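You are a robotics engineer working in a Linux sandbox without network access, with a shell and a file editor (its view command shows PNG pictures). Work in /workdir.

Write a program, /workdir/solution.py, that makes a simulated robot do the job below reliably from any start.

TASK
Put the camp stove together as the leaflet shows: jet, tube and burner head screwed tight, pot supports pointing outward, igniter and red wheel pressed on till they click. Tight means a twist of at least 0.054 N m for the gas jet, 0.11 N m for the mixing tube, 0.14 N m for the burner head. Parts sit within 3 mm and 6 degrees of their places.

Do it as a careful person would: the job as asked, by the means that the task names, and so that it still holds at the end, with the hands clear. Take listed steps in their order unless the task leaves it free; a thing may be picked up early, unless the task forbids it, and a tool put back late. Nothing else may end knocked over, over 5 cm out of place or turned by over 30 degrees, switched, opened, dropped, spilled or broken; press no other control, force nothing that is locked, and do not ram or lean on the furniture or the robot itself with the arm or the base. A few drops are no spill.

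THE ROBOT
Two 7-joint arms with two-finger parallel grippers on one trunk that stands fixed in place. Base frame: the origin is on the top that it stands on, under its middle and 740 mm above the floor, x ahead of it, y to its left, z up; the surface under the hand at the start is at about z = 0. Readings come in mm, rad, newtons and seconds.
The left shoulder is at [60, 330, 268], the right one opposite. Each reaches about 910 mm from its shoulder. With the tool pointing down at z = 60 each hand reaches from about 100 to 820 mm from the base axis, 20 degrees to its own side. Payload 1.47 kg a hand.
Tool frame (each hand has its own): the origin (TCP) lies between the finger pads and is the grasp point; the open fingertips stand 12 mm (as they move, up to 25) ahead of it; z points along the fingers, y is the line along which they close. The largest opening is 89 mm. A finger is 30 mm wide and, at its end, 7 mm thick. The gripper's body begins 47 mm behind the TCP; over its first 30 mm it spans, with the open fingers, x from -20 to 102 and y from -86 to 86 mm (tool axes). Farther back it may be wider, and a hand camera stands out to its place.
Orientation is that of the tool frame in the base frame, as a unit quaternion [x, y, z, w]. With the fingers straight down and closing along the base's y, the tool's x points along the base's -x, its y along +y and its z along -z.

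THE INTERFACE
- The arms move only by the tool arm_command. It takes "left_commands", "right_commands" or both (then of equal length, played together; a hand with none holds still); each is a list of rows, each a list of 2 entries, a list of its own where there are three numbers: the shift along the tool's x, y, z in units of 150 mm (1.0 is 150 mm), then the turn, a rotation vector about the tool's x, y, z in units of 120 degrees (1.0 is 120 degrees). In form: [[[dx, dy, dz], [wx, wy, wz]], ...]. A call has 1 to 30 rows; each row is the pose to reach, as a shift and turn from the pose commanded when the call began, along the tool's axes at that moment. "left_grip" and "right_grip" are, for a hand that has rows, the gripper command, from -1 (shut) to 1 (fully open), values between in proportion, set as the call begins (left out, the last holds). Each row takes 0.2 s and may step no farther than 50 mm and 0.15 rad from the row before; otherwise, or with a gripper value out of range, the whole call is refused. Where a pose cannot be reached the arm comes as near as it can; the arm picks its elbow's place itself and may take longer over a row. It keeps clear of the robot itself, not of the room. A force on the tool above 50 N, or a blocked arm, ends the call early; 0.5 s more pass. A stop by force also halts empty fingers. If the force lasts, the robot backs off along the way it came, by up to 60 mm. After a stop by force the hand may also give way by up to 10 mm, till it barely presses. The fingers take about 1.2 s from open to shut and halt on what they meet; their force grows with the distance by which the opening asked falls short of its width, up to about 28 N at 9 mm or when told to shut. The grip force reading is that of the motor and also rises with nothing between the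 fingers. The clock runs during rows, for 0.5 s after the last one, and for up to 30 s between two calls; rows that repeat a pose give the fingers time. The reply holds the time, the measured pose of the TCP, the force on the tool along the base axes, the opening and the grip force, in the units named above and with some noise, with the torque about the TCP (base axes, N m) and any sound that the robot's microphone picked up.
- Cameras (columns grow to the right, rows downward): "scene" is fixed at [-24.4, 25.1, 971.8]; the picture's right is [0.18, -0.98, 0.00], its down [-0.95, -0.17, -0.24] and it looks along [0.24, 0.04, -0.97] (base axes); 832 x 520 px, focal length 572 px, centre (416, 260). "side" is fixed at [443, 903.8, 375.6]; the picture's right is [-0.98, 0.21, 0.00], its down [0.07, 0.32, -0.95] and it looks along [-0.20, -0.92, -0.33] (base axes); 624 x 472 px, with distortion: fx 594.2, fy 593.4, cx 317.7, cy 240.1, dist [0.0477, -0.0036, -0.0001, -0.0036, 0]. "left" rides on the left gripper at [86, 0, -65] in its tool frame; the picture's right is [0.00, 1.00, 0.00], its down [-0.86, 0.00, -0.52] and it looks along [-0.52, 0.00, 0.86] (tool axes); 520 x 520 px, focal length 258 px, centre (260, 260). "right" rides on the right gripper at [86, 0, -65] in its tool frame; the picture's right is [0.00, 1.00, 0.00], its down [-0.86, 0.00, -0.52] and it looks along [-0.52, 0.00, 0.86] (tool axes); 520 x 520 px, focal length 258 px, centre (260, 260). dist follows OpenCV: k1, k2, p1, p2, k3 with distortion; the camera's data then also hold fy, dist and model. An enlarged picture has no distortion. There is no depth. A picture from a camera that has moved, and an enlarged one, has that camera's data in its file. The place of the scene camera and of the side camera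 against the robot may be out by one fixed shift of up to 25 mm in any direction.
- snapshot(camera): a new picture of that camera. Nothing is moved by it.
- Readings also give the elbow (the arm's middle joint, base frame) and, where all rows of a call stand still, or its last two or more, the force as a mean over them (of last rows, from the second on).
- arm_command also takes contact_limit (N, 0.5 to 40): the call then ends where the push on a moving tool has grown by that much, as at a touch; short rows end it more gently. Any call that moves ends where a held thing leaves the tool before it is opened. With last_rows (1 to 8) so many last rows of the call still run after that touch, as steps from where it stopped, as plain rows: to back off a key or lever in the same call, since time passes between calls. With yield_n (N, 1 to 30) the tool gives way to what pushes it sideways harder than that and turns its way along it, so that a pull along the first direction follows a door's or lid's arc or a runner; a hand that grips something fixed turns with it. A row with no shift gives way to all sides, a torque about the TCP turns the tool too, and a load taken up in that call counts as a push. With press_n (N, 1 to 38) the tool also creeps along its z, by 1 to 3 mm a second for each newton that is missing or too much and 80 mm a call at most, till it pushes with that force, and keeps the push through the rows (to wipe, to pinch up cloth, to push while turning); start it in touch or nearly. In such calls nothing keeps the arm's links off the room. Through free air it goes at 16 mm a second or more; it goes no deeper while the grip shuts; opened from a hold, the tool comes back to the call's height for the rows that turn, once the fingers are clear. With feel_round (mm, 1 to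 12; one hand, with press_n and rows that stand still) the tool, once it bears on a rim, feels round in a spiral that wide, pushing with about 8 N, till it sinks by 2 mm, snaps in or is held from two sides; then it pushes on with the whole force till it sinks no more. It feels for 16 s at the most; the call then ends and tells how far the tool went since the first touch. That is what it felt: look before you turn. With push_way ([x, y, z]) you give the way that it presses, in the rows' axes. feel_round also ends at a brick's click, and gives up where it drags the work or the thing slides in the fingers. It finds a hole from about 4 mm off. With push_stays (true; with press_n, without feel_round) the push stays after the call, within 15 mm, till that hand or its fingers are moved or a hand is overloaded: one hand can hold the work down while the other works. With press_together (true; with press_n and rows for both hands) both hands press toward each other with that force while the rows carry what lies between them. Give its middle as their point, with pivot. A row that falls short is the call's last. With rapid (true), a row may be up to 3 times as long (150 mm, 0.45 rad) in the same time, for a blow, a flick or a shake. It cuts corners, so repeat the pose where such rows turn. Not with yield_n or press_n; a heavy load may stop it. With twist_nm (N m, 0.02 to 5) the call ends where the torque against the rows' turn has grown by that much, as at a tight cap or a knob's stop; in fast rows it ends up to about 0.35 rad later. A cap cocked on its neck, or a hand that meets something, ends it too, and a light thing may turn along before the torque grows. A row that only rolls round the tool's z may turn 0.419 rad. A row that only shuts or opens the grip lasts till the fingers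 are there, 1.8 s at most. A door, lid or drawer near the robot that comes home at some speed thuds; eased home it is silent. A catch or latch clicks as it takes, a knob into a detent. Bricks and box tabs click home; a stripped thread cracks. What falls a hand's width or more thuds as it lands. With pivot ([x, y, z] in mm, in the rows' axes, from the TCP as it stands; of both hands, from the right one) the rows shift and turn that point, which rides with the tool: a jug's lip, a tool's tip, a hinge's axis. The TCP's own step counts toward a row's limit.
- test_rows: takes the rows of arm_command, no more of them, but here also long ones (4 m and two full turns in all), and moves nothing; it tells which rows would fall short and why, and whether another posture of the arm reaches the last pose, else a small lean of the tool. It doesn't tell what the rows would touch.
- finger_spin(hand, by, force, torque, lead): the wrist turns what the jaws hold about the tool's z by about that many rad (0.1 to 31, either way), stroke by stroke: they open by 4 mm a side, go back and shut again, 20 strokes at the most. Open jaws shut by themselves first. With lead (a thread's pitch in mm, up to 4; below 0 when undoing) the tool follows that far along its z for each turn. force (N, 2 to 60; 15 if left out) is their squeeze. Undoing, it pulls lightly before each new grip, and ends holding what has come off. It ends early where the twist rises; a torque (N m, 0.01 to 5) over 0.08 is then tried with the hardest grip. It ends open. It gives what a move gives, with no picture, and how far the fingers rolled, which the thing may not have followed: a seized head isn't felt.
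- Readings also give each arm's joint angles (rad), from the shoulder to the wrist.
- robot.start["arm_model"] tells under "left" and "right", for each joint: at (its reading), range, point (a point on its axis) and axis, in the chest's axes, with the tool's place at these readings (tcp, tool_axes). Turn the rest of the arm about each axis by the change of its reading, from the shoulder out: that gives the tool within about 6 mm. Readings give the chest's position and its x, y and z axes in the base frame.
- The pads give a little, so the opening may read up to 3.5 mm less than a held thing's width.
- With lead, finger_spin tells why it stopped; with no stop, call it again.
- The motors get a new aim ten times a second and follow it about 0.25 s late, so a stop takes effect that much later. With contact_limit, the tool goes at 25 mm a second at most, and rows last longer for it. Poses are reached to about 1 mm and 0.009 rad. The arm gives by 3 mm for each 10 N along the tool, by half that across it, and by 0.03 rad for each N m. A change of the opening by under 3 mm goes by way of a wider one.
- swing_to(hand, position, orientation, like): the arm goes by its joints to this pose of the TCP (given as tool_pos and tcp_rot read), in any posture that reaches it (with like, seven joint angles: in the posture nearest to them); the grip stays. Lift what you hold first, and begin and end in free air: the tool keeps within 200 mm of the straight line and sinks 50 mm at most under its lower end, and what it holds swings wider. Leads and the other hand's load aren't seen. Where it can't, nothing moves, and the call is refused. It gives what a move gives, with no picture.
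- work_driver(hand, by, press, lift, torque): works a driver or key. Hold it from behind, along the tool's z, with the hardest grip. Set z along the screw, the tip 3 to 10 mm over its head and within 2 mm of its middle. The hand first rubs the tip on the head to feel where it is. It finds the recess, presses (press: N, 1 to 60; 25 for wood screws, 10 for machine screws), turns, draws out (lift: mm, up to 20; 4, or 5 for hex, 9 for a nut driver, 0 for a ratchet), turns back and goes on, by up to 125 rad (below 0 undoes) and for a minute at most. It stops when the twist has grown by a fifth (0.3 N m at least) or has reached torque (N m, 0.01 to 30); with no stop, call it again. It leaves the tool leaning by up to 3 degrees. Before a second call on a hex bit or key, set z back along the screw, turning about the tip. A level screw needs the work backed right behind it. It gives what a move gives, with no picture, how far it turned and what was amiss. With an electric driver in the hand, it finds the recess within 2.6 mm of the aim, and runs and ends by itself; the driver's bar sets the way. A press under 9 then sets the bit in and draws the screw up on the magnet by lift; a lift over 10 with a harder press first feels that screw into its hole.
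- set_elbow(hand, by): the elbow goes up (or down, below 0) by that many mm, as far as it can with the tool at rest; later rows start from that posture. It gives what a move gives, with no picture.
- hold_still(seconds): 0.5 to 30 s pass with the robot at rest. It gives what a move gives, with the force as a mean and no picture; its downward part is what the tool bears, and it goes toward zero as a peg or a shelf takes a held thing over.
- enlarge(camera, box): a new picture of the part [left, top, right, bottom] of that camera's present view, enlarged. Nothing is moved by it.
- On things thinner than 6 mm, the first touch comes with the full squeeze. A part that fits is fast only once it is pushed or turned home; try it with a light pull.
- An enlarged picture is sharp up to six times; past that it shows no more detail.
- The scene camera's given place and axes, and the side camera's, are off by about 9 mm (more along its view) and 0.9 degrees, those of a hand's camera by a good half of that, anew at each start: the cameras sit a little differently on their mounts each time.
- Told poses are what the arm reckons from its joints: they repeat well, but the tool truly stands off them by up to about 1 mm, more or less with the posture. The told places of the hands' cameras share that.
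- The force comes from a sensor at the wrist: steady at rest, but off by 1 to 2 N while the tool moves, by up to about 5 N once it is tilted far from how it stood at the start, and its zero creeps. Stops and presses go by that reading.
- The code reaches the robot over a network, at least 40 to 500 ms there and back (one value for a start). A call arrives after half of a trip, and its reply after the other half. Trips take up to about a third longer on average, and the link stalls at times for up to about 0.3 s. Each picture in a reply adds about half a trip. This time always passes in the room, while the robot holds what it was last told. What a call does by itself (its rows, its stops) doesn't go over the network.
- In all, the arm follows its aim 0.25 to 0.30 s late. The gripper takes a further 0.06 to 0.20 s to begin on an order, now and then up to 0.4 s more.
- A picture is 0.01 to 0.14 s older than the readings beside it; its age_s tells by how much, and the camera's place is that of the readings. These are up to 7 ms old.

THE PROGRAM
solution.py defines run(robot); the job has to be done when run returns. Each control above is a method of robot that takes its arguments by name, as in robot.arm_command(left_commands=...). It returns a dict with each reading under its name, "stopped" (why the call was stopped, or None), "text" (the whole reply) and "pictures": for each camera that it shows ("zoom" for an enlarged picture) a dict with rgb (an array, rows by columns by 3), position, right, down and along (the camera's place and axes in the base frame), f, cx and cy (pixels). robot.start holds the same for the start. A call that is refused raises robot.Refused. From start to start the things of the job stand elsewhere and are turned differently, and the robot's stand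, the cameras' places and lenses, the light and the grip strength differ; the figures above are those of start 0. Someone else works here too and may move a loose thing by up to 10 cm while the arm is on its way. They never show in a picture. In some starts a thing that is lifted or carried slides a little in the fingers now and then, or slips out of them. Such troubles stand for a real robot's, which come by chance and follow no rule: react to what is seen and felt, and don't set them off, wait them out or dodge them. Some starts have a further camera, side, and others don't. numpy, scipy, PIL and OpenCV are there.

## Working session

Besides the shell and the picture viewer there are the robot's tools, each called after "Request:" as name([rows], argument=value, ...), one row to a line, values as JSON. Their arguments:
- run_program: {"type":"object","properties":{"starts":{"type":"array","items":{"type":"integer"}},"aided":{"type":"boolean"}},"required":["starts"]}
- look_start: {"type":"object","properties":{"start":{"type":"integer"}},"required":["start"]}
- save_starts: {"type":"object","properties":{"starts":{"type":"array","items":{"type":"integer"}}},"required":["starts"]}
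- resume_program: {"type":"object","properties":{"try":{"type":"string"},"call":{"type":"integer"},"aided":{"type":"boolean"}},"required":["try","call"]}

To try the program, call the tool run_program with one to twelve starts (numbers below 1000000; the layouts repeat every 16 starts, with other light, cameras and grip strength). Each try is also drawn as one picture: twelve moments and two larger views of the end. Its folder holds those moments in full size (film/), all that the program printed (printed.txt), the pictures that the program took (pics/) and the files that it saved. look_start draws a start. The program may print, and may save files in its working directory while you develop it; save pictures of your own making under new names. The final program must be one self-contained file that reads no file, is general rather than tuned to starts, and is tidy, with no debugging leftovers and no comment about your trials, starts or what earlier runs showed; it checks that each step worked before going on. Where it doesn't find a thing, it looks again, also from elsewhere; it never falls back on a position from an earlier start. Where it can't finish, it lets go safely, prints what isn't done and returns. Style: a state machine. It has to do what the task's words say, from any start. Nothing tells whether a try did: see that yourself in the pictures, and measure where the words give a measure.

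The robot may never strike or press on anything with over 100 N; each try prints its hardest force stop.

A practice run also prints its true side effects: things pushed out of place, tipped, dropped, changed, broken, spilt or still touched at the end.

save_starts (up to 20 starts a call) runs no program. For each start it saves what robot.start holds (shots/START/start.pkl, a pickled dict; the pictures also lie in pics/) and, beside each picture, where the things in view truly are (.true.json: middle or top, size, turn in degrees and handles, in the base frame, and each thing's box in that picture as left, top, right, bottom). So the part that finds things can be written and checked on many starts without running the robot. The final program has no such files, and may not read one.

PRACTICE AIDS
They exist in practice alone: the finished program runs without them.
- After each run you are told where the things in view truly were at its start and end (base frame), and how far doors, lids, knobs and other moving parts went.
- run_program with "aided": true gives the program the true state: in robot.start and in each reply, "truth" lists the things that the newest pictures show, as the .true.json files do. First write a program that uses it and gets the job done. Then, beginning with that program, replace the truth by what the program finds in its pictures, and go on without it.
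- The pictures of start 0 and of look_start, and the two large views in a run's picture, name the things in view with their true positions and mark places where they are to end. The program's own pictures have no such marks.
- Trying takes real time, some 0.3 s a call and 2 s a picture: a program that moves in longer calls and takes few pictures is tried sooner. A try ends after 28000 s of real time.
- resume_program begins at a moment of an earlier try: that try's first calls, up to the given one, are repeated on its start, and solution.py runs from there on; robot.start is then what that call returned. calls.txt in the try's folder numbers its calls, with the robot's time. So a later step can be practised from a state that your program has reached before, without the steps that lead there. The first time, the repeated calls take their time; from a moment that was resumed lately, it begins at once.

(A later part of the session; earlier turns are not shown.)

```bash
cd /workdir && wc -l src/*.py && cat src/a_geo.py src/b_things.py
```

```text
  214 src/a_geo.py
  106 src/b_things.py
  172 src/c_vision.py
   79 src/d_find.py
  201 src/e_arm.py
  138 src/f_table.py
  210 src/g_plan.py
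  555 src/h_job.py
 1675 total
"""Puts the camp stove together: looks for the parts, fits them in the leaflet's order and checks each one.

Lengths are in mm, angles in rad, forces in N and torques in N m.
"""
import math
from contextlib import suppress
from dataclasses import dataclass
from enum import Enum, auto
from functools import cached_property

import cv2
import numpy as np
from scipy.optimize import least_squares
from scipy.spatial.transform import Rotation

# ---------------------------------------------------------------- geometry

UP = np.array([0.0, 0.0, 1.0])
DEG = math.pi / 180


def unit(v):
    v = np.asarray(v, float)
    return v / np.maximum(np.linalg.norm(v, axis=-1, keepdims=True), 1e-12)


def wrap(angle):
    return (angle + math.pi) % math.tau - math.pi


def heading(angle):
    return np.array([math.cos(angle), math.sin(angle), 0.0])


def bearing(v):
    return math.atan2(v[1], v[0])


def span(v):
    """The length of a vector as seen from above."""
    return math.hypot(v[0], v[1])


def angle_between(a, b):
    return math.acos(np.clip(a @ b, -1, 1))


def ticks(a, b, gap):
    return np.linspace(a, b, max(2, math.ceil(np.linalg.norm(np.subtract(b, a)) / gap) + 1))


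class Pose:
    def __init__(self, p=(0, 0, 0), R=None):
        self.p = np.array(p, float)
        self.R = np.eye(3) if R is None else np.array(R, float)

    @staticmethod
    def flat(x, y, z=0.0, yaw=0.0):
        return Pose((x, y, z), Rotation.from_rotvec(UP * yaw).as_matrix())

    @staticmethod
    def step(v):
        return Pose(v[:3], Rotation.from_rotvec(v[3:]).as_matrix())

    @staticmethod
    def turn(x=0.0, y=0.0, z=0.0):
        return Pose.step([0, 0, 0, x, y, z])

    def __matmul__(self, other):
        return Pose(self.R @ other.p + self.p, self.R @ other.R)

    def __call__(self, points):
        return np.asarray(points, float) @ self.R.T + self.p

    def inverse(self):
        return Pose(-self.R.T @ self.p, self.R.T)

    def moved(self, shift):
        return Pose(self.p + shift, self.R)

    def at_height(self, z):
        return self.moved(UP * (z - self.p[2]))

    def vector(self):
        return np.r_[self.p, Rotation.from_matrix(self.R).as_rotvec()]

    @property
    def yaw(self):
        return bearing(self.R[:, 0])

    @property
    def axis(self):
        return self.R[:, 2]


class Lathe:
    """A solid of revolution, given by its (radius, height) profile."""

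    def __init__(self, profile, at=(0, 0), smooth=()):
        self.profile = np.array(profile, float)
        self.at = np.array([at[0], at[1], 0.0])
        self.creases = [k for k, (r, _) in enumerate(profile) if r > 0 and k not in smooth]

    def surface(self, gap):
        rings = np.vstack([ticks(a, b, gap) for a, b in zip(self.profile, self.profile[1:])])
        return self.at + np.array([heading(a) * r + UP * z for r, z in rings
                                   for a in np.linspace(0, math.tau, 1 + int(math.tau * r / gap), endpoint=False)])

    def edges(self, eye, gap):
        eye = eye - self.at
        points, tangents = [], []
        for r, z in self.profile[self.creases]:
            a = np.linspace(0, math.tau, max(16, int(math.tau * r / gap)), endpoint=False)
            points.append(np.c_[r * np.cos(a), r * np.sin(a), np.full_like(a, z)])
            tangents.append(np.c_[-np.sin(a), np.cos(a), np.zeros_like(a)])
        for (r0, z0), (r1, z1) in zip(self.profile, self.profile[1:]):
            if abs(z1 - z0) < 0.3:
                continue
            cos = (r0 + (r1 - r0) * (eye[2] - z0) / (z1 - z0)) / max(span(eye), 1e-6)
            if abs(cos) >= 1:
                continue
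            n = max(1, int(math.hypot(r1 - r0, z1 - z0) / gap))
            t = (np.arange(n)[:, None] + 0.5) / n
            for side in (-1, 1):
                out = heading(bearing(eye) + side * math.acos(cos))
                along = out * (r1 - r0) + UP * (z1 - z0)
                points.append(out * r0 + UP * z0 + t * along)
                tangents.append(np.tile(unit(along), (n, 1)))
        return np.vstack(points) + self.at, np.vstack(tangents)

    def hides(self, points, eye):
        p, d = points - self.at, unit(eye - points)
        hidden = np.zeros(len(p), bool)
        with np.errstate(all="ignore"):
            for (r0, z0), (r1, z1) in zip(self.profile, self.profile[1:]):
                if abs(z1 - z0) < 1e-6:
                    t = (z0 - p[:, 2]) / d[:, 2]
                    r = np.hypot(p[:, 0] + t * d[:, 0], p[:, 1] + t * d[:, 1])
                    hidden |= (t > 0.3) & (r > min(r0, r1)) & (r < max(r0, r1))
                    continue
                slope = (r1 - r0) / (z1 - z0)
                r, grow = r0 + slope * (p[:, 2] - z0), slope * d[:, 2]
                a = d[:, 0] ** 2 + d[:, 1] ** 2 - grow ** 2
                b = p[:, 0] * d[:, 0] + p[:, 1] * d[:, 1] - r * grow
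                root = np.sqrt(b * b - a * (p[:, 0] ** 2 + p[:, 1] ** 2 - r * r))
                for t in ((-b - root) / a, (-b + root) / a):
                    z = p[:, 2] + t * d[:, 2]
                    hidden |= (t > 0.3) & (z > min(z0, z1)) & (z < max(z0, z1))
        return hidden


class Block:
    """A convex solid between two matching polygons; lines are the edges that show in a picture."""

    def __init__(self, bottom, top, pose=None, lines=None):
        pose = pose or Pose()
        self.low, self.high = low, high = pose(bottom), pose(top)
        nxt = np.roll(np.arange(len(low)), -1)
        self.lines = (np.concatenate([np.stack(pair, 1) for pair in ((low, low[nxt]), (high, high[nxt]), (low, high))])
                      if lines is None else pose(np.reshape(lines, (-1, 2, 3))))
        cap = np.cross(low[1] - low[0], low[2] - low[1])
        self.normals = unit(np.vstack([np.cross(low[nxt] - low, high - low), cap, cap]))
        anchors = np.vstack([low, low[0], high[0]])
        self.normals *= np.sign(np.sum(self.normals * (anchors - (low + high).mean(0) / 2), 1))[:, None]
        self.offsets = np.sum(self.normals * anchors, 1)

    def surface(self, gap):
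        rims = list(ticks(self.low, self.high, gap * math.sqrt(len(self.low))))
        for cap in (self.low, self.high):
            rims += list(ticks(cap, np.broadcast_to(cap.mean(0), cap.shape), gap * 3))
        return np.vstack([ticks(a, b, gap) for rim in rims for a, b in ring_of(list(rim))])

    def edges(self, eye, gap):
        points, tangents = [np.zeros((0, 3))], [np.zeros((0, 3))]
        for a, b in self.lines:
            n = max(1, int(np.linalg.norm(b - a) / gap))
            points.append(a + (np.arange(n)[:, None] + 0.5) / n * (b - a))
            tangents.append(np.tile(unit(b - a), (n, 1)))
        return np.vstack(points), np.vstack(tangents)

    def hides(self, points, eye):
        rate = unit(eye - points) @ self.normals.T
        rate[np.abs(rate) < 1e-9] = 1e-9
        t = (self.offsets - 0.02 - points @ self.normals.T) / rate
        enter = np.where(rate < 0, t, 0).max(1).clip(0)
        leave = np.where(rate > 0, t, np.inf).min(1)
        return leave > enter + 0.1


def rectangle(x0, x1, y0, y1, z):
    return [(x0, y0, z), (x1, y0, z), (x1, y1, z), (x0, y1, z)]


def hexagon(r, z):
    return [heading(k * 60 * DEG) * r + UP * z for k in range(6)]


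def ring_of(corners):
    return list(zip(corners, corners[1:] + corners[:1]))


def box(x0, x1, y0, y1, z0, z1, pose=None, lines=None):
    return Block(rectangle(x0, x1, y0, y1, z0), rectangle(x0, x1, y0, y1, z1), pose, lines)


def plate(polygon, thickness, lines=None):
    return Block([(x, -thickness / 2, z) for x, z in polygon], [(x, thickness / 2, z) for x, z in polygon], lines=lines)


def surface_of(solids, gap):
    points = np.vstack([solid.surface(gap) for solid in solids])
    return points[np.unique(np.round(points / (0.7 * gap)), axis=0, return_index=True)[1]]


# ---------------------------------------------------------------- what the things look like and where they go

@dataclass(eq=False)
class Kind:
    name: str
    solids: list
    colour: tuple = ()      # log red/green, log green/blue and log green, each less the table's
    slack: tuple = ()       # how far the colour may stray
    patch: tuple = ()       # inner radius, outer radius and height of the ring that shows the colour
    border: float = 0.0     # the radius from which the bare table shows
    length: float = 0.0     # half the length over which an oblong thing's patch is drawn out along its y
    period: float = 0.0     # the turn after which it looks the same; 0 for a round thing
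    width: float = 0.0      # where it is gripped: the width, and the fingertips' height over its bottom
    hold: float = 0.0
    hold_x: float = 0.0
    seats: tuple = ()       # where it ends, in the stove's frame
    entry: float = 0.0      # the height in that frame at which its bottom meets its counterpart
    twist: float = 0.0      # the twist to which it is screwed
    clicks: bool = False

    @cached_property
    def cloud(self):
        extent = np.ptp(surface_of(self.solids, 50), axis=0).max()
        return surface_of(self.solids, np.clip(extent / 30, 3, 14))

    @cached_property
    def height(self):
        return self.cloud[:, 2].max()

    @cached_property
    def middle(self):
        return (self.cloud.min(0) + self.cloud.max(0)) / 2

    @cached_property
    def size(self):
        return np.ptp(self.cloud, axis=0).max()

    def turns(self, gap):
        """Its differently looking turns about the upright."""
        return [Pose.turn(z=a) for a in np.arange(0, max(self.period, gap) - 1e-6, gap)]


def support_solids():
    teeth = [(36 - 2.65 * k, 92 - 1.4 * (k % 2)) for k in range(21)]
    rim = [(-7, 0), (7, 0), (7, 66), (36, 82), *teeth, (-17, 82), (-7, 72.5)]
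    lines = [((a[0], y, a[1]), (b[0], y, b[1])) for y in (-1.5, 1.5) for a, b in ring_of(rim)]
    lines += [((x, -1.5, z), (x, 1.5, z)) for x, z in rim]
    return [plate([(-7, 0), (7, 0), (7, 80), (-7, 80)], 3, lines),
            plate([(7, 66), (36, 82), (36, 90.6), (-17, 90.6), (-17, 82), (-7, 72.5)], 3, [])]


SOCKETS = tuple(Pose.turn(z=(45 + 90 * k) * DEG) @ Pose((55, 0, 12)) for k in range(4))
SLOTS = tuple(Pose((-9.5, 48 * (k - 1.5), 10)) for k in range(4))
LEAN_IN_SLOT = Pose.turn(y=1.9 * DEG)

BASE = Kind("stove base", [
    Lathe([(0, 2.5), (74.87, 2.5), (74.87, 8.8), (71.95, 12), (0, 12)]),
    Lathe([(20, 12), (20, 14), (10.95, 14), (10.95, 25), (9.95, 26), (3.5, 26), (3.5, 33.3), (2.95, 34), (0, 34)],
          smooth=(0, 5, 6)),
    Lathe([(8.95, 12), (8.95, 15), (4, 15), (4, 28), (3, 29), (0, 29)], at=(-46, 0)),
    Lathe([(4, 21), (4, 32), (3, 33), (0, 33)], at=(92, 0)),
    box(70.4, 105.4, -11.7, 11.7, 2.6, 21),
    *(box(-11.5, 11.5, -6.1, 6.1, 0, 20, socket) for socket in SOCKETS),
    *(box(-1, 1, -1, 1, 0, 1, socket, ring_of(rectangle(-9, 9, -3.5, 3.5, 20))) for socket in SOCKETS)],
    (0.48, 0.22, -0.4), (0.32, 0.55, 0.8), (30, 70, 12), 80, period=math.tau)
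REST = Kind("slotted rest", [box(-36.8, 36.8, -94.3, 94.3, 0, 9.8),
                             *(box(-12, 12, -6.8, 6.8, 0, 17.7, slot) for slot in SLOTS)],
            (0.18, 0.05, -0.8), (0.15, 0.2, 0.5), (0, 32, 10), 46, length=58, period=math.tau)
PEG_BLOCK = Kind("peg block", [box(-22.5, 22.5, -22.5, 22.5, 0, 9), Lathe([(3, 9), (3, 21), (0, 21)])],
                 (0.18, 0.05, -0.65), (0.15, 0.2, 0.5), (6, 20, 9), 32, period=90 * DEG)
BOARD = [(-210, -96.5, 0), (210, -96.5, 0), (210, 55, 265), (-210, 55, 265)]
LEAFLET = Kind("leaflet", [Block(*([(x, -96.5, 0), (x, 96.5, 0), (x, 55, 265)] for x in (-210, 210)),
                                 lines=ring_of(BOARD))],
               (-0.11, -0.22, 0.2), (0.08, 0.12, 0.45), period=math.tau)

JET = Kind("gas jet", [Block(hexagon(8, 0), hexagon(8, 12)), Block(hexagon(5, 12), hexagon(3, 16))],
           (0.13, 0.65, -0.4), (0.15, 0.5, 0.9), (0, 6.5, 10), 12, period=60 * DEG,
           width=13.9, hold=3, seats=(Pose((0, 0, 26)),), entry=34, twist=0.10)
TUBE = Kind("mixing tube", [Lathe([(0, 0), (14.5, 0), (14.5, 44), (13.5, 45), (10, 45), (10, 56), (9, 57), (6.85, 57),
                                   (6.85, 1)], smooth=(8,))],
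            (-0.09, -0.17, -0.3), (0.1, 0.15, 1.0), (0, 13, 50), 20,
            width=29, hold=20, seats=(Pose((0, 0, 14)),), entry=42, twist=0.19)
COLLAR = Kind("air collar", [Lathe([(15.25, 0), (19.5, 0), (19.5, 16), (18.9, 16.6), (16.2, 16.6), (15.25, 15.6),
                                    (15.25, 0)], smooth=(2, 6))],
              (-0.58, -0.69, -0.7), (0.45, 0.3, 1.0), (15, 19, 14), 25,
              width=39, hold=5, seats=(Pose((0, 0, 14)),), entry=71)
GUARD = Kind("wind guard", [Lathe([(10.5, 0), (14, 0), (27.9, 4.4), (28.9, 13.4), (27.3, 13.4), (26, 5.6), (10.5, 2.4),
                                   (10.5, 0)], smooth=(1, 7))],
             (-0.13, -0.23, -0.2), (0.1, 0.15, 1.0), (13, 27, 7), 33,
             width=57.5, hold=2.5, seats=(Pose((0, 0, 59)),), entry=71)
HEAD = Kind("burner head", [Lathe([(0, 0), (13.9, 0), (13.9, 14), (20, 14), (20, 26), (15, 28.6), (8, 30.4), (0, 31)],
                                  smooth=(5, 6))],
            (0.12, 0.4, -0.4), (0.12, 0.25, 0.8), (0, 18, 25), 27,
            width=40, hold=14.5, seats=(Pose((0, 0, 61)),), entry=71, twist=0.24)
IGNITER = Kind("igniter", [Lathe([(0, 0), (9, 0), (9, 36), (7, 39), (3, 39), (3, 60), (0.7, 60), (0.7, 67), (0, 67)],
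                                 smooth=(2, 6))],
               (-0.09, -0.18, -1.5), (0.2, 0.25, 0.8), (0, 8, 20), 16,
               width=18, hold=19, seats=(Pose((-46, 0, 15)),), entry=29, clicks=True)
SUPPORT = Kind("pot support", support_solids(), period=math.tau, width=3, hold=73, hold_x=5, seats=SOCKETS, entry=32)
WHEEL = Kind("valve wheel", [Lathe([(0, 0), (14.85, 0), (14.85, 15.1), (13.05, 17.5), (0, 17.5)])],
             (1.0, -0.09, -0.9), (0.5, 0.2, 0.8), (0, 13, 15), 20,
             width=29.7, hold=3, seats=(Pose((92, 0, 21)),), entry=33, clicks=True)

ORDER = (JET, TUBE, COLLAR, GUARD, HEAD, IGNITER, SUPPORT, SUPPORT, SUPPORT, SUPPORT, WHEEL)
```

```bash
cd /workdir && cat src/c_vision.py src/d_find.py
```

```text
# ---------------------------------------------------------------- fitting a shape to the edges in a picture

class View:
    def __init__(self, rgb, camera, f, cx, cy):
        self.rgb, self.camera, self.f = rgb, camera, f
        self.centre = np.array([cx, cy]) - 0.5
        self.size = np.array(rgb.shape[1::-1])
        self.explained = np.zeros(rgb.shape[:2], np.uint8)

    @staticmethod
    def of(picture, camera=None):
        axes = Rotation.from_matrix(np.c_[picture["right"], picture["down"], picture["along"]]).as_matrix()
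        return View(np.asarray(picture["rgb"]), camera or Pose(picture["position"], axes),
                    picture["f"], picture["cx"], picture["cy"])

    @cached_property
    def tone(self):
        return cv2.GaussianBlur(np.sqrt(self.rgb.astype(np.float32) / 255), (0, 0), 0.9)

    @cached_property
    def slopes(self):
        return [cv2.Sobel(self.tone, cv2.CV_32F, dx, 1 - dx) / 8 for dx in (1, 0)]

    @cached_property
    def colour(self):
        """The picture's colours relative to the wooden table's, which takes out the light and the colour cast."""
        red, green, blue = cv2.split(np.log(cv2.GaussianBlur(self.rgb.astype(np.float32), (0, 0), 0.7) + 6))
        colour = np.dstack([red - green, green - blue, green])
        some = colour[::4, ::4].reshape(-1, 3)
        wood = some[(np.abs(some[:, 0] - 0.16) < 0.16) & (np.abs(some[:, 1] - 0.36) < 0.22) & (some[:, 2] > 4.2)]
        return colour - np.median(wood if len(wood) else some, 0)

    @cached_property
    def bare(self):
        return self.likeness((0, 0, -0.1), (0.07, 0.12, 0.8))

    def likeness(self, colour, slack):
        return np.exp(-np.sum(((self.colour - colour) / slack) ** 2, -1) ** 2 / 2).astype(np.float32)

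    def explain(self, points, margin=0.0):
        """Marks the part of the picture that a known thing takes up."""
        points = points[(points - self.camera.p) @ self.camera.axis > 10]
        if len(points):
            hull = cv2.convexHull(self.project(points).clip(-1e4, 1e4).astype(np.int32))
            cv2.fillConvexPoly(self.explained, hull, 1)
            cv2.polylines(self.explained, [hull], True, 1, 3 + int(min(2 * margin * self.scale(points.mean(0)), 200)))

    def shrunk(self, factor):
        size = np.round(self.size * factor).astype(int)
        factor = size[0] / self.size[0]
        rgb = cv2.resize(self.rgb, tuple(size), interpolation=cv2.INTER_AREA)
        return View(rgb, self.camera, self.f * factor, *((self.centre + 0.5) * factor))

    def project(self, points):
        local = (np.asarray(points, float) - self.camera.p) @ self.camera.R
        return self.centre + self.f * local[..., :2] / np.maximum(local[..., 2:], 1e-3)

    def scale(self, point):
        return self.f / max((point - self.camera.p) @ self.camera.axis, 1.0)

    def contains(self, pixels, margin=0):
        return np.all((pixels > margin) & (pixels < self.size - 1 - margin), -1)

    def read(self, image, points, outside=0.0):
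        """The values of a one-channel image at points in the room."""
        pixels = self.project(points)
        return np.where(self.contains(pixels), sample(image, pixels), outside)


def sample(image, pixels):
    flat = pixels.reshape(-1, pixels.shape[-2], 2).astype(np.float32)
    out = cv2.remap(image, flat, None, cv2.INTER_LINEAR, borderMode=cv2.BORDER_REPLICATE)
    return out.reshape(pixels.shape[:-1] + image.shape[2:])


def outline(solids, pose, view, blockers=(), gap=7.0):
    """Points and directions of the edges that show; blockers are (solids, pose) of what may stand before them."""
    eye = pose.inverse()(view.camera.p)
    edges = [solid.edges(eye, gap / min(view.scale(pose.p), 20)) for solid in solids]
    points, tangents = (np.vstack(column) for column in zip(*edges))
    keep = view.contains(view.project(pose(points)), 3)
    points, tangents = points[keep], tangents[keep]
    for others, place in [(solids, pose), *blockers]:
        back = place.inverse()
        for solid in others:
            keep = ~solid.hides((back @ pose)(points), back(view.camera.p))
            points, tangents = points[keep], tangents[keep]
    return points, tangents


def edge_normals(view, pose, points, tangents):
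    pixels = view.project(pose(points))
    along = unit(view.project(pose(points + 0.1 * tangents)) - pixels)
    return pixels, along, np.c_[-along[:, 1], along[:, 0]]


def nearest_edges(view, pixels, along, normals, reach):
    steps = np.arange(-reach - 1, reach + 2)
    line = pixels[:, None] + steps[:, None] * normals[:, None]
    profile = sum(sample(view.tone, line + k * along[:, None]) for k in (-2, 0, 2)) / 3
    slope = np.linalg.norm(profile[:, 2:] - profile[:, :-2], axis=2) / 2
    before, here, after = slope[:, :-2], slope[:, 1:-1], slope[:, 2:]
    peaks = np.where((here >= before) & (here > after), here, 0)
    steps = steps[2:-2]
    best = (np.minimum(peaks, 0.03) * np.exp(-0.5 * (steps / (0.6 * reach)) ** 2)).argmax(1)
    a, b, c, peak = (values[np.arange(len(best)), best] for values in (before, here, after, peaks))
    offset = steps[best] + np.clip(0.5 * (a - c) / np.minimum(a - 2 * b + c, -1e-9), -0.5, 0.5)
    return offset, np.clip((peak - 0.003) / 0.007, 0, 1)


def refine(solids, pose, view, spread, blockers=(), reaches=(8, 6, 4, 3, 3)):
    """Moves the pose onto the edges, within the spread of each of its six freedoms; gives the share that matches."""
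    spread = np.array(spread, float)
    free = np.flatnonzero(spread)
    start, quality = pose, 0.0
    for reach in reaches:
        points, tangents = outline(solids, pose, view, blockers)
        if len(points) < 8:
            return pose, 0.0
        pixels, along, normals = edge_normals(view, pose, points, tangents)
        offsets, weights = nearest_edges(view, pixels, along, normals, reach)
        nudged = [view.project((pose @ Pose.step(np.eye(6)[k] * 1e-4))(points)) for k in free]
        rows = np.stack([np.sum((u - pixels) * normals, 1) / 1e-4 for u in nudged], 1)
        stiffness = 9 / spread[free] ** 2
        drift = (start.inverse() @ pose).vector()[free]
        step = np.zeros(6)
        for _ in range(8):
            weight = weights / (1 + ((offsets - rows @ step[free]) / max(0.7, reach / 4)) ** 2)
            step[free] = np.linalg.solve(rows.T @ (rows * weight[:, None]) + np.diag(stiffness),
                                         rows.T @ (weight * offsets) - stiffness * drift)
        pose = pose @ Pose.step(step)
        quality = float(np.mean(weights * (np.abs(offsets - rows @ step[free]) < 1.2)))
    return pose, quality


def edge_score(view, pixels, normals):
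    gx, gy = (sample(slope, pixels) for slope in view.slopes)
    across = np.linalg.norm(gx * normals[..., :1] + gy * normals[..., 1:], axis=-1)
    along = np.linalg.norm(gy * normals[..., :1] - gx * normals[..., 1:], axis=-1)
    return (np.tanh((across - along).clip(0) / 0.025) * view.contains(pixels)).mean(-1)


def search(solids, poses, view, shifts, blockers=(), keep=3):
    """The best few of the poses, each tried at all of the shifts."""
    found = []
    for pose in poses:
        points, tangents = outline(solids, pose, view, blockers, gap=4.0)
        if len(points) < 8:
            continue
        pick = np.linspace(0, len(points) - 1, min(len(points), 250)).astype(int)
        _, _, normals = edge_normals(view, pose, points[pick], tangents[pick])
        score = edge_score(view, view.project(pose(points[pick]) + shifts[:, None]), normals)
        for _ in range(keep):
            k = score.argmax()
            found.append((score[k], pose.moved(shifts[k])))
            score[np.linalg.norm(shifts - shifts[k], axis=1) < 1.5] = -1
    return [pose for _, pose in sorted(found, key=lambda item: -item[0])[:keep]]


def locate(solids, poses, view, radius, spread, blockers=(), along=((1, 0, 0), (0, 1, 0)), steps=16):
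    """The pose and quality of the best fit within a radius, along the given ways, of one of the poses."""
    step = max(0.35, radius / steps)
    grid = np.stack(np.meshgrid(*[ticks(-radius, radius, step)] * len(along)), -1).reshape(-1, len(along))
    shifts = grid[np.linalg.norm(grid, axis=1) <= radius] @ np.array(along)
    coarse = view.shrunk(np.clip(1.3 / (step * view.scale(poses[0].p)), 0.1, 1.0))
    fits = []
    for pose in search(solids, poses, coarse, shifts, blockers):
        pose, _ = refine(solids, pose, coarse, spread, blockers, (4, 3, 3))
        fits.append(refine(solids, pose, view, spread, blockers))
    return max(fits, key=lambda fit: fit[1], default=(poses[0], 0.0))


# ---------------------------------------------------------------- finding things on the table

WORK_AREA = (np.array([300.0, 0.0, 0.0]), 680)


@dataclass
class Sighting:
    pose: Pose
    score: float


def table_grid(centre, radius, gap):
    steps = np.arange(-radius, radius + gap / 2, gap)
    x, y = np.meshgrid(centre[0] + steps, centre[1] + steps)
    return np.dstack([x, y, np.zeros_like(x)])


def colour_peaks(view, kind, area, count=3):
    """Places that show the kind's colour with bare table around, as (score, pose)."""
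    inner, outer, height = kind.patch
    gap = max(2.0, outer / 7)
    grid = table_grid(*area, gap)
    match = view.likeness(kind.colour, kind.slack) * (1 - view.bare)
    inside = view.read(np.where(view.explained, 0, match), grid + UP * height, 0.1)
    around = view.read(np.where(view.explained, np.maximum(view.bare, 0.7), view.bare), grid + UP * height, 0.6)
    best, turned = np.zeros(inside.shape), np.zeros(inside.shape)
    for yaw in np.arange(0, math.pi, 12 * DEG) if kind.length else [0.0]:
        cells = table_grid((0, 0), math.ceil((kind.border + kind.length + 10) / gap) * gap, gap)
        x, y, _ = np.moveaxis(Pose.turn(z=-yaw)(cells), -1, 0)
        r = np.hypot(x, (np.abs(y) - kind.length).clip(0))
        means = [cv2.filter2D(image, -1, mask / mask.sum()) for image, mask in (
            (inside, (r >= inner) & (r <= outer)), (around, (r >= kind.border) & (r <= kind.border + 10)))]
        score = means[0] * means[1] ** 3
        turned[score > best] = yaw
        best = np.maximum(best, score)
    peaks = []
    while len(peaks) < count and best.max() > 0.08:
        k = np.unravel_index(best.argmax(), best.shape)
        peaks.append((best[k], Pose.flat(*grid[k], turned[k])))
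        best[np.linalg.norm(grid - grid[k], axis=-1) < kind.border + kind.length + 10] = 0
    return peaks


def sightings(view, kind, area, blockers=()):
    found = []
    for score, place in colour_peaks(view, kind, area):
        if found and score < 0.4 * found[0].score:
            break
        turns = [Pose.turn(z=a * DEG) for a in (-8, -4, 0, 4, 8)] if kind.length else kind.turns(8 * DEG)
        pose, quality = locate(kind.solids, [place @ turn for turn in turns], view, 5 + 0.1 * kind.border + 0.2 * kind.length,
                               (8, 8, 0, 0, 0, 0.3 * bool(kind.period)), blockers, steps=6)
        found.append(Sighting(pose, math.sqrt(score) * quality))
    return found


def sight_leaflet(view):
    """The leaflet, told by paper just inside its board's outline and bare table just outside."""
    paper = view.likeness(LEAFLET.colour, LEAFLET.slack) - view.bare
    left, right, _, top = np.array(BOARD, float)
    up = unit(top - left)
    rim = [(point, up) for point in ticks(left, right, 30)[1:-1]]
    rim += [(corner + up * height, unit(other - corner)) for corner, other in ((left, right), (right, left))
            for height in ticks(15, 200, 25)]
    points, inward = (np.array(values) for values in zip(*rim))
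    grid = table_grid(*WORK_AREA, 12).reshape(-1, 3)
    fits = []
    for yaw in np.arange(0, math.tau, 3 * DEG):
        turn = Pose.turn(z=yaw)
        across, behind, _ = ((grid - WORK_AREA[0]) @ turn.R).T
        places = grid[(behind > 50) & (behind < 550) & (np.abs(across) < 400), None]
        score = np.mean(view.read(paper, places + turn(points + 12 * inward))
                        - view.read(paper, places + turn(points - 12 * inward)), 1) / 2
        fits.append(Sighting(turn.moved(places[score.argmax(), 0]), score.max()))
    best = max(fits, key=lambda fit: fit.score)
    best.pose, _ = locate(LEAFLET.solids, [best.pose @ Pose.turn(z=a * DEG) for a in (-2, 0, 2)], view, 12,
                          (10, 10, 0, 0, 0, 0.05), steps=6)
    return best
```

```bash
cd /workdir && cat src/e_arm.py src/f_table.py
```

```text
# ---------------------------------------------------------------- one arm with its gripper and camera

FLIP = Pose.turn(x=math.pi)
FULL_OPENING = 88.9
CAMERA_TILT = math.atan2(0.5177, 0.8556)
CAMERA_MOUNT = Pose((86, 0, -65)) @ Pose.turn(y=-CAMERA_TILT) @ Pose.turn(z=90 * DEG)


class Blocked(Exception):
    """A move was refused, fell short or met something."""


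class Lost(Exception):
    """The part is no longer in the fingers."""


def downward(point, yaw):
    return Pose.flat(*point, yaw) @ FLIP


def fingertips(opening):
    """How far ahead of the TCP the fingertips stand; they swing on links."""
    return math.sqrt(55 ** 2 - (opening / 2 - 9) ** 2) - 29.9


def hand_prisms(opening):
    """The room that the hand takes: rows of least and most x, least and most |y| and most z, open toward the wrist."""
    tip, side = fingertips(opening), opening / 2
    return np.array([(-15, 15, side, side + 8, tip), (-16, 16, side, side + 15, tip - 18),
                     (-19, 19, side, side + 43, tip - 38), (-20, 20, 0, 45, -47), (-45, 45, 0, 66, -77),
                     (60, 104, 0, 18, -47), (-70, 70, 0, 70, -170)])


def hand_gaps(tool, opening, cloud):
    """The distance between each piece of the hand at this pose and a cloud of points."""
    x, y, z = tool.inverse()(cloud).T
    x0, x1, y0, y1, z1 = hand_prisms(opening).T[..., None]
    outside = [np.maximum(x0 - x, x - x1), np.maximum(y0 - np.abs(y), np.abs(y) - y1), z - z1]
    return np.sqrt(sum(d.clip(0) ** 2 for d in outside).min(1, initial=60 ** 2))


class Arm:
    def __init__(self, robot, side, readings):
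        self.robot, self.side, self.readings = robot, side, readings
        self.outward = 1 if side == "left" else -1
        self.shoulder = np.array(robot.start["arm_model"][side]["point"][0]) * (1, 1, 0)
        self.aim = self.pose
        self.mount = CAMERA_MOUNT
        self.load = None
        self.sounds = ""
        self.parked = self.squeezing = False
        away = self.polar(self.pose)[1] + self.outward * 25 * DEG
        self.parking = self.at_polar(240, away, 480, -self.outward * 90 * DEG)

    def reading(self, name):
        return self.readings[f"{self.side}_{name}"]

    @property
    def pose(self):
        return Pose(self.reading("tool_pos"), Rotation.from_quat(self.reading("tcp_rot")).as_matrix())

    @property
    def opening(self):
        return self.reading("gripper_width")

    @property
    def twist(self):
        """The torque against a clockwise turn of the hand that points down."""
        return self.reading("wrist_torque")[2]

    def polar(self, tool):
        """Radius, azimuth and height about the shoulder, and the hand's yaw from the azimuth."""
        offset = tool.p - self.shoulder
        return np.array([span(offset), bearing(offset), offset[2], wrap(tool.yaw - bearing(offset))])

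    def at_polar(self, radius, azimuth, height, roll):
        return downward(self.shoulder + heading(azimuth) * radius + UP * height, azimuth + roll)

    def posture(self, tool):
        """The joint angles with the elbow upright, and the distance from shoulder to wrist."""
        radius, azimuth, height, roll = self.polar(tool)
        pitch = math.atan2(tool.axis @ heading(azimuth), tool.axis[2]) % math.tau
        out = radius - 247 * math.sin(pitch) + 76 * math.cos(pitch)
        up = height - 268 - 247 * math.cos(pitch) - 76 * math.sin(pitch)
        upper, fore = 297.7, 351.2
        bend = math.acos(np.clip((out ** 2 + up ** 2 - upper ** 2 - fore ** 2) / (2 * upper * fore), -1, 1))
        lift = math.atan2(out, up) - math.atan2(fore * math.sin(bend), upper + fore * math.cos(bend)) - 0.1773
        bend += 0.3998
        joints = [-self.outward * azimuth, lift, 0, bend, 0, pitch - lift - bend, self.outward * np.clip(roll, -3, 3)]
        return [float(q) for q in joints], math.hypot(out, up)

    def reaches(self, tool):
        radius, _, _, roll = self.polar(tool)
        wrist = span(tool((0, 0, -247)) - self.shoulder)
        return wrist >= 218 and self.posture(tool)[1] <= 634 and radius >= (100 if abs(roll) < 90 * DEG else 140)

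    def call(self, control, **arguments):
        try:
            reply = getattr(self.robot, control)(**arguments)
        except self.robot.Refused as refusal:
            raise Blocked(f"{control} was refused: {refusal}")
        self.readings.update(reply)
        self.sounds += "".join(line for line in reply["text"].splitlines() if line.startswith("heard"))
        return reply["stopped"] or ""

    def distance_to(self, goal):
        return np.linalg.norm((goal.inverse() @ self.pose).vector() * (1, 1, 1, 70, 70, 70))

    def check_move(self, trouble):
        if self.distance_to(self.aim) > 3:
            self.aim = self.pose
        if self.load and self.opening < 1:
            raise Lost(f"the {self.load.kind.name} has left the fingers")
        if trouble:
            raise Blocked(trouble)

    def follow(self, path, opening=None, **options):
        """Plays the poses as rows. Tells whether the touch or twist asked for in the options ended them."""
        if opening is not None:
            options[f"{self.side}_grip"] = float(np.clip(2 * opening / FULL_OPENING - 1, -1, 1))
        for first in range(0, len(path), 30):
            start, poses = self.aim, path[first:first + 30]
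            steps = [(start.inverse() @ pose).vector() for pose in poses]
            rows = [[(step[:3] / 150).tolist(), (step[3:] / (120 * DEG)).tolist()] for step in steps]
            stop = self.call("arm_command", **{f"{self.side}_commands": rows}, **options)
            touched = "as much as was asked" in stop
            if touched:
                way = unit(poses[-1].p - start.p)
                self.aim = Pose(start.p + way * ((self.pose.p - start.p) @ way), self.pose.R)
            else:
                self.aim = self.pose if stop or "press_n" in options else poses[-1]
            asked_for = touched or "torque grew" in stop
            self.check_move("" if asked_for else stop)
            if asked_for:
                return True
        return False

    def line(self, goal, step=45, **options):
        for tolerance in (3, 7):
            start = self.aim
            way = (start.inverse() @ goal).vector()
            count = max(1, math.ceil(max(np.linalg.norm(way[:3]) / step, np.linalg.norm(way[3:]) / 0.13)))
            touched = self.follow([start @ Pose.step(way * (k + 1) / count) for k in range(count)], **options)
            if touched or self.distance_to(goal) <= tolerance:
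                return touched
        raise Blocked("the arm fell short")

    def roll(self, angle, step=0.41, pause=0, **options):
        """Turns about the tool's axis; clockwise from above is positive."""
        count = max(1, math.ceil(abs(angle) / step))
        turns = [0] * pause + [angle * (k + 1) / count for k in range(count)]
        return self.follow([self.aim @ Pose.turn(z=turn) for turn in turns], **options)

    def stay(self, rows=1, **options):
        self.follow([self.aim] * rows, **options)

    def set_fingers(self, opening):
        if opening > 0:
            self.load = None
        self.stay(opening=opening)
        self.aim = self.pose if self.squeezing else self.aim
        self.squeezing = opening == 0

    def centre_on(self, point):
        """Takes out the sideways error with which the arm has come to rest over a point."""
        for _ in range(2):
            error = (point - self.pose.p) * (1, 1, 0)
            if span(error) < 0.5:
                break
            self.follow([self.aim.moved(error)] * 2)

    def swing(self, goal):
        self.parked = False
        stop = self.call("swing_to", hand=self.side, position=goal.p.tolist(),
                         orientation=Rotation.from_matrix(goal.R).as_quat().tolist(), like=self.posture(goal)[0])
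        self.aim = self.pose if stop else goal
        self.check_move(stop)

    def look(self, point, size):
        """A picture, from rest, of a patch of about this size around a point."""
        self.stay()
        camera = self.pose @ self.mount
        x, y, depth = camera.inverse()(point)
        scale = 257.7 / max(depth, 20)
        half = int(np.clip(scale * size / 2, 44, 260))
        u, v = (int(np.clip(260 + scale * offset, half, 520 - half)) for offset in (x, y))
        reply = self.robot.enlarge(camera=self.side, box=[u - half, v - half, u + half, v + half])
        return View.of(reply["pictures"]["zoom"], camera)

    def fingers(self):
        """The fingers, as something that hides things from the camera."""
        tip, side = fingertips(self.opening), self.opening / 2
        return [box(-15.5, 15.5, y, y + 13, tip - 70, tip + 0.5) for y in (side, -side - 13)], self.pose

    def hand_clouds(self):
        tip, side = fingertips(self.opening), self.opening / 2
        return [self.pose(rectangle(-17, 17, y * side, y * (side + 14), tip + 2)
                          + rectangle(-22, 22, y * (side - 10), y * (side + 50), -47)) for y in (1, -1)] + [
            self.pose(rectangle(-45, 30, -90, 90, -47) + rectangle(-70, 30, -70, 70, -300))]


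# ---------------------------------------------------------------- where everything is

def column(centre, radius, bottom, top):
    return Lathe([(radius, bottom), (radius, top), (0, top)], at=centre).surface(18)


CAMERA_POST = [column((0, 0), 50, 0, 80), box(-60, 67, -24, 24, 78, 107).surface(12)]


@dataclass(eq=False)
class Thing:
    kind: Kind
    place: Pose = None      # relative to what it is on; None while it has not been found
    on: object = None       # the base, the rest or an arm; None on the table
    done: bool = False

    @property
    def pose(self):
        return self.on.pose @ self.place if self.on else self.place

    @property
    def known(self):
        return self.place is not None and (not isinstance(self.on, Thing) or self.on.known)

    @property
    def middle(self):
        return self.pose(self.kind.middle)

    @property
    def cloud(self):
        return self.pose(self.kind.cloud)

    @property
    def shape(self):
        return self.kind.solids, self.pose

    def put(self, place, on=None):
        self.place, self.on = place, on


class Table:
    def __init__(self, arms):
        self.arms = arms
        self.base, self.rest, self.leaflet = Thing(BASE), Thing(REST), Thing(LEAFLET)
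        supports = [Thing(SUPPORT, slot @ LEAN_IN_SLOT, self.rest) for slot in SLOTS]
        plainest_first = [Thing(kind) for kind in (PEG_BLOCK, HEAD, GUARD, WHEEL, COLLAR, TUBE, IGNITER, JET)]
        self.things = [self.leaflet, self.base, self.rest, *supports, *plainest_first]
        self.fixtures = CAMERA_POST + [
            np.vstack([column(arm.shoulder, 64, 0, 12), column(arm.shoulder, 45, 0, 300)]) for arm in arms
        ] + [column(arm.shoulder - (75, 0, 0), 25, 0, 50) for arm in arms]

    def on(self, holder):
        return [thing for thing in self.things if thing.on is holder and thing.known]

    def missing(self):
        return [thing for thing in self.things if thing.place is None]

    def obstacles(self, arm, near, but=None):
        """Points of everything near a place that the arm's hand has to keep off."""
        clouds = [thing.cloud for thing in self.things if thing.known and thing is not but and thing.on is not arm]
        clouds += [column(other.parking.p, 75, 440, 700) for other in self.arms if other is not arm]
        cloud = np.vstack(clouds + self.fixtures)
        return cloud[np.linalg.norm((cloud - near)[:, :2], axis=1) < 260]

    def backdrop(self):
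        """Points of the leaflet, and of the wall that may stand right behind it."""
        wall = [(x, 105, z) for x in ticks(-900, 900, 50) for z in ticks(100, 700, 50)]
        return self.leaflet.pose(np.vstack([LEAFLET.cloud, wall])) if self.leaflet.known else np.zeros((0, 3))

    def blockers(self, arm, thing):
        """What may hide a thing from the arm's camera."""
        return [arm.fingers()] + [other.shape for other in self.things if other is not thing and other.known
                                  and other is not self.leaflet and span(other.pose.p - thing.pose.p) < 130]

    def explain_robot(self, view):
        for cloud in self.fixtures:
            view.explain(cloud)
        for arm in self.arms:
            clouds = arm.hand_clouds() + [thing.cloud for thing in self.on(arm)]
            if np.linalg.norm(view.camera.p - arm.pose(CAMERA_MOUNT.p)) < 50:
                for cloud in clouds:
                    view.explain(cloud)
            else:
                view.explain(np.vstack([*clouds, arm.pose(rectangle(60, 110, -20, 20, -47))]), margin=45)

    def update(self, view, area, only_missing=False):
        """Finds the things that stand in the area anew, and gives those that were seen."""
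        self.explain_robot(view)
        seen = []
        for thing in self.things:
            if thing is self.leaflet:
                self.update_leaflet(view, area, only_missing)
            elif thing.on is None and thing.kind.patch and (not thing.known or not only_missing and span(thing.pose.p - area[0]) < area[1]):
                if self.update_thing(thing, view, area):
                    seen.append(thing)
            for shown in ([thing] + self.on(thing) if thing.known and thing.on is None else []):
                view.explain(shown.cloud)
        return seen

    def update_thing(self, thing, view, area):
        def expected(sighting):
            return thing.known and span(sighting.pose.p - thing.pose.p) < 25

        def merit(sighting):
            return sighting.score + 0.15 * expected(sighting) + 0.1 * (thing is self.base)

        best = max(sightings(view, thing.kind, area), key=merit, default=None)
        if best is None or merit(best) < 0.38:
            return False
        if thing is self.rest:
            best.pose = self.rest_way_round(best.pose, view)
        thing.place = best.pose
        return True

    def rest_way_round(self, pose, view):
        def merit(candidate):
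            if self.rest.known:
                return math.cos(candidate.yaw - self.rest.pose.yaw)
            return refine(REST.solids, candidate, view, (1, 1, 0, 0, 0, 0.01))[1] + np.mean(
                [refine(SUPPORT.solids, candidate @ slot @ LEAN_IN_SLOT, view, (2, 2, 0, 0, 0, 0), reaches=(3, 3))[1]
                 for slot in SLOTS])

        return max((pose, pose @ Pose.turn(z=math.pi)), key=merit)

    def update_leaflet(self, view, area, only_missing):
        if not self.leaflet.known:
            sighting = sight_leaflet(view)
            self.leaflet.place = sighting.pose if sighting.score > 0.6 else None
        elif not only_missing and np.linalg.norm(self.leaflet.cloud - area[0], axis=1).min() < area[1]:
            pose, quality = locate(LEAFLET.solids, [self.leaflet.pose], view, 14, (3, 10, 0, 0, 0, 0.01), steps=8)
            if quality > 0.6:
                self.leaflet.place = pose

    def shift(self, by):
        for thing in self.on(None):
            thing.place = thing.place.moved(by)
```

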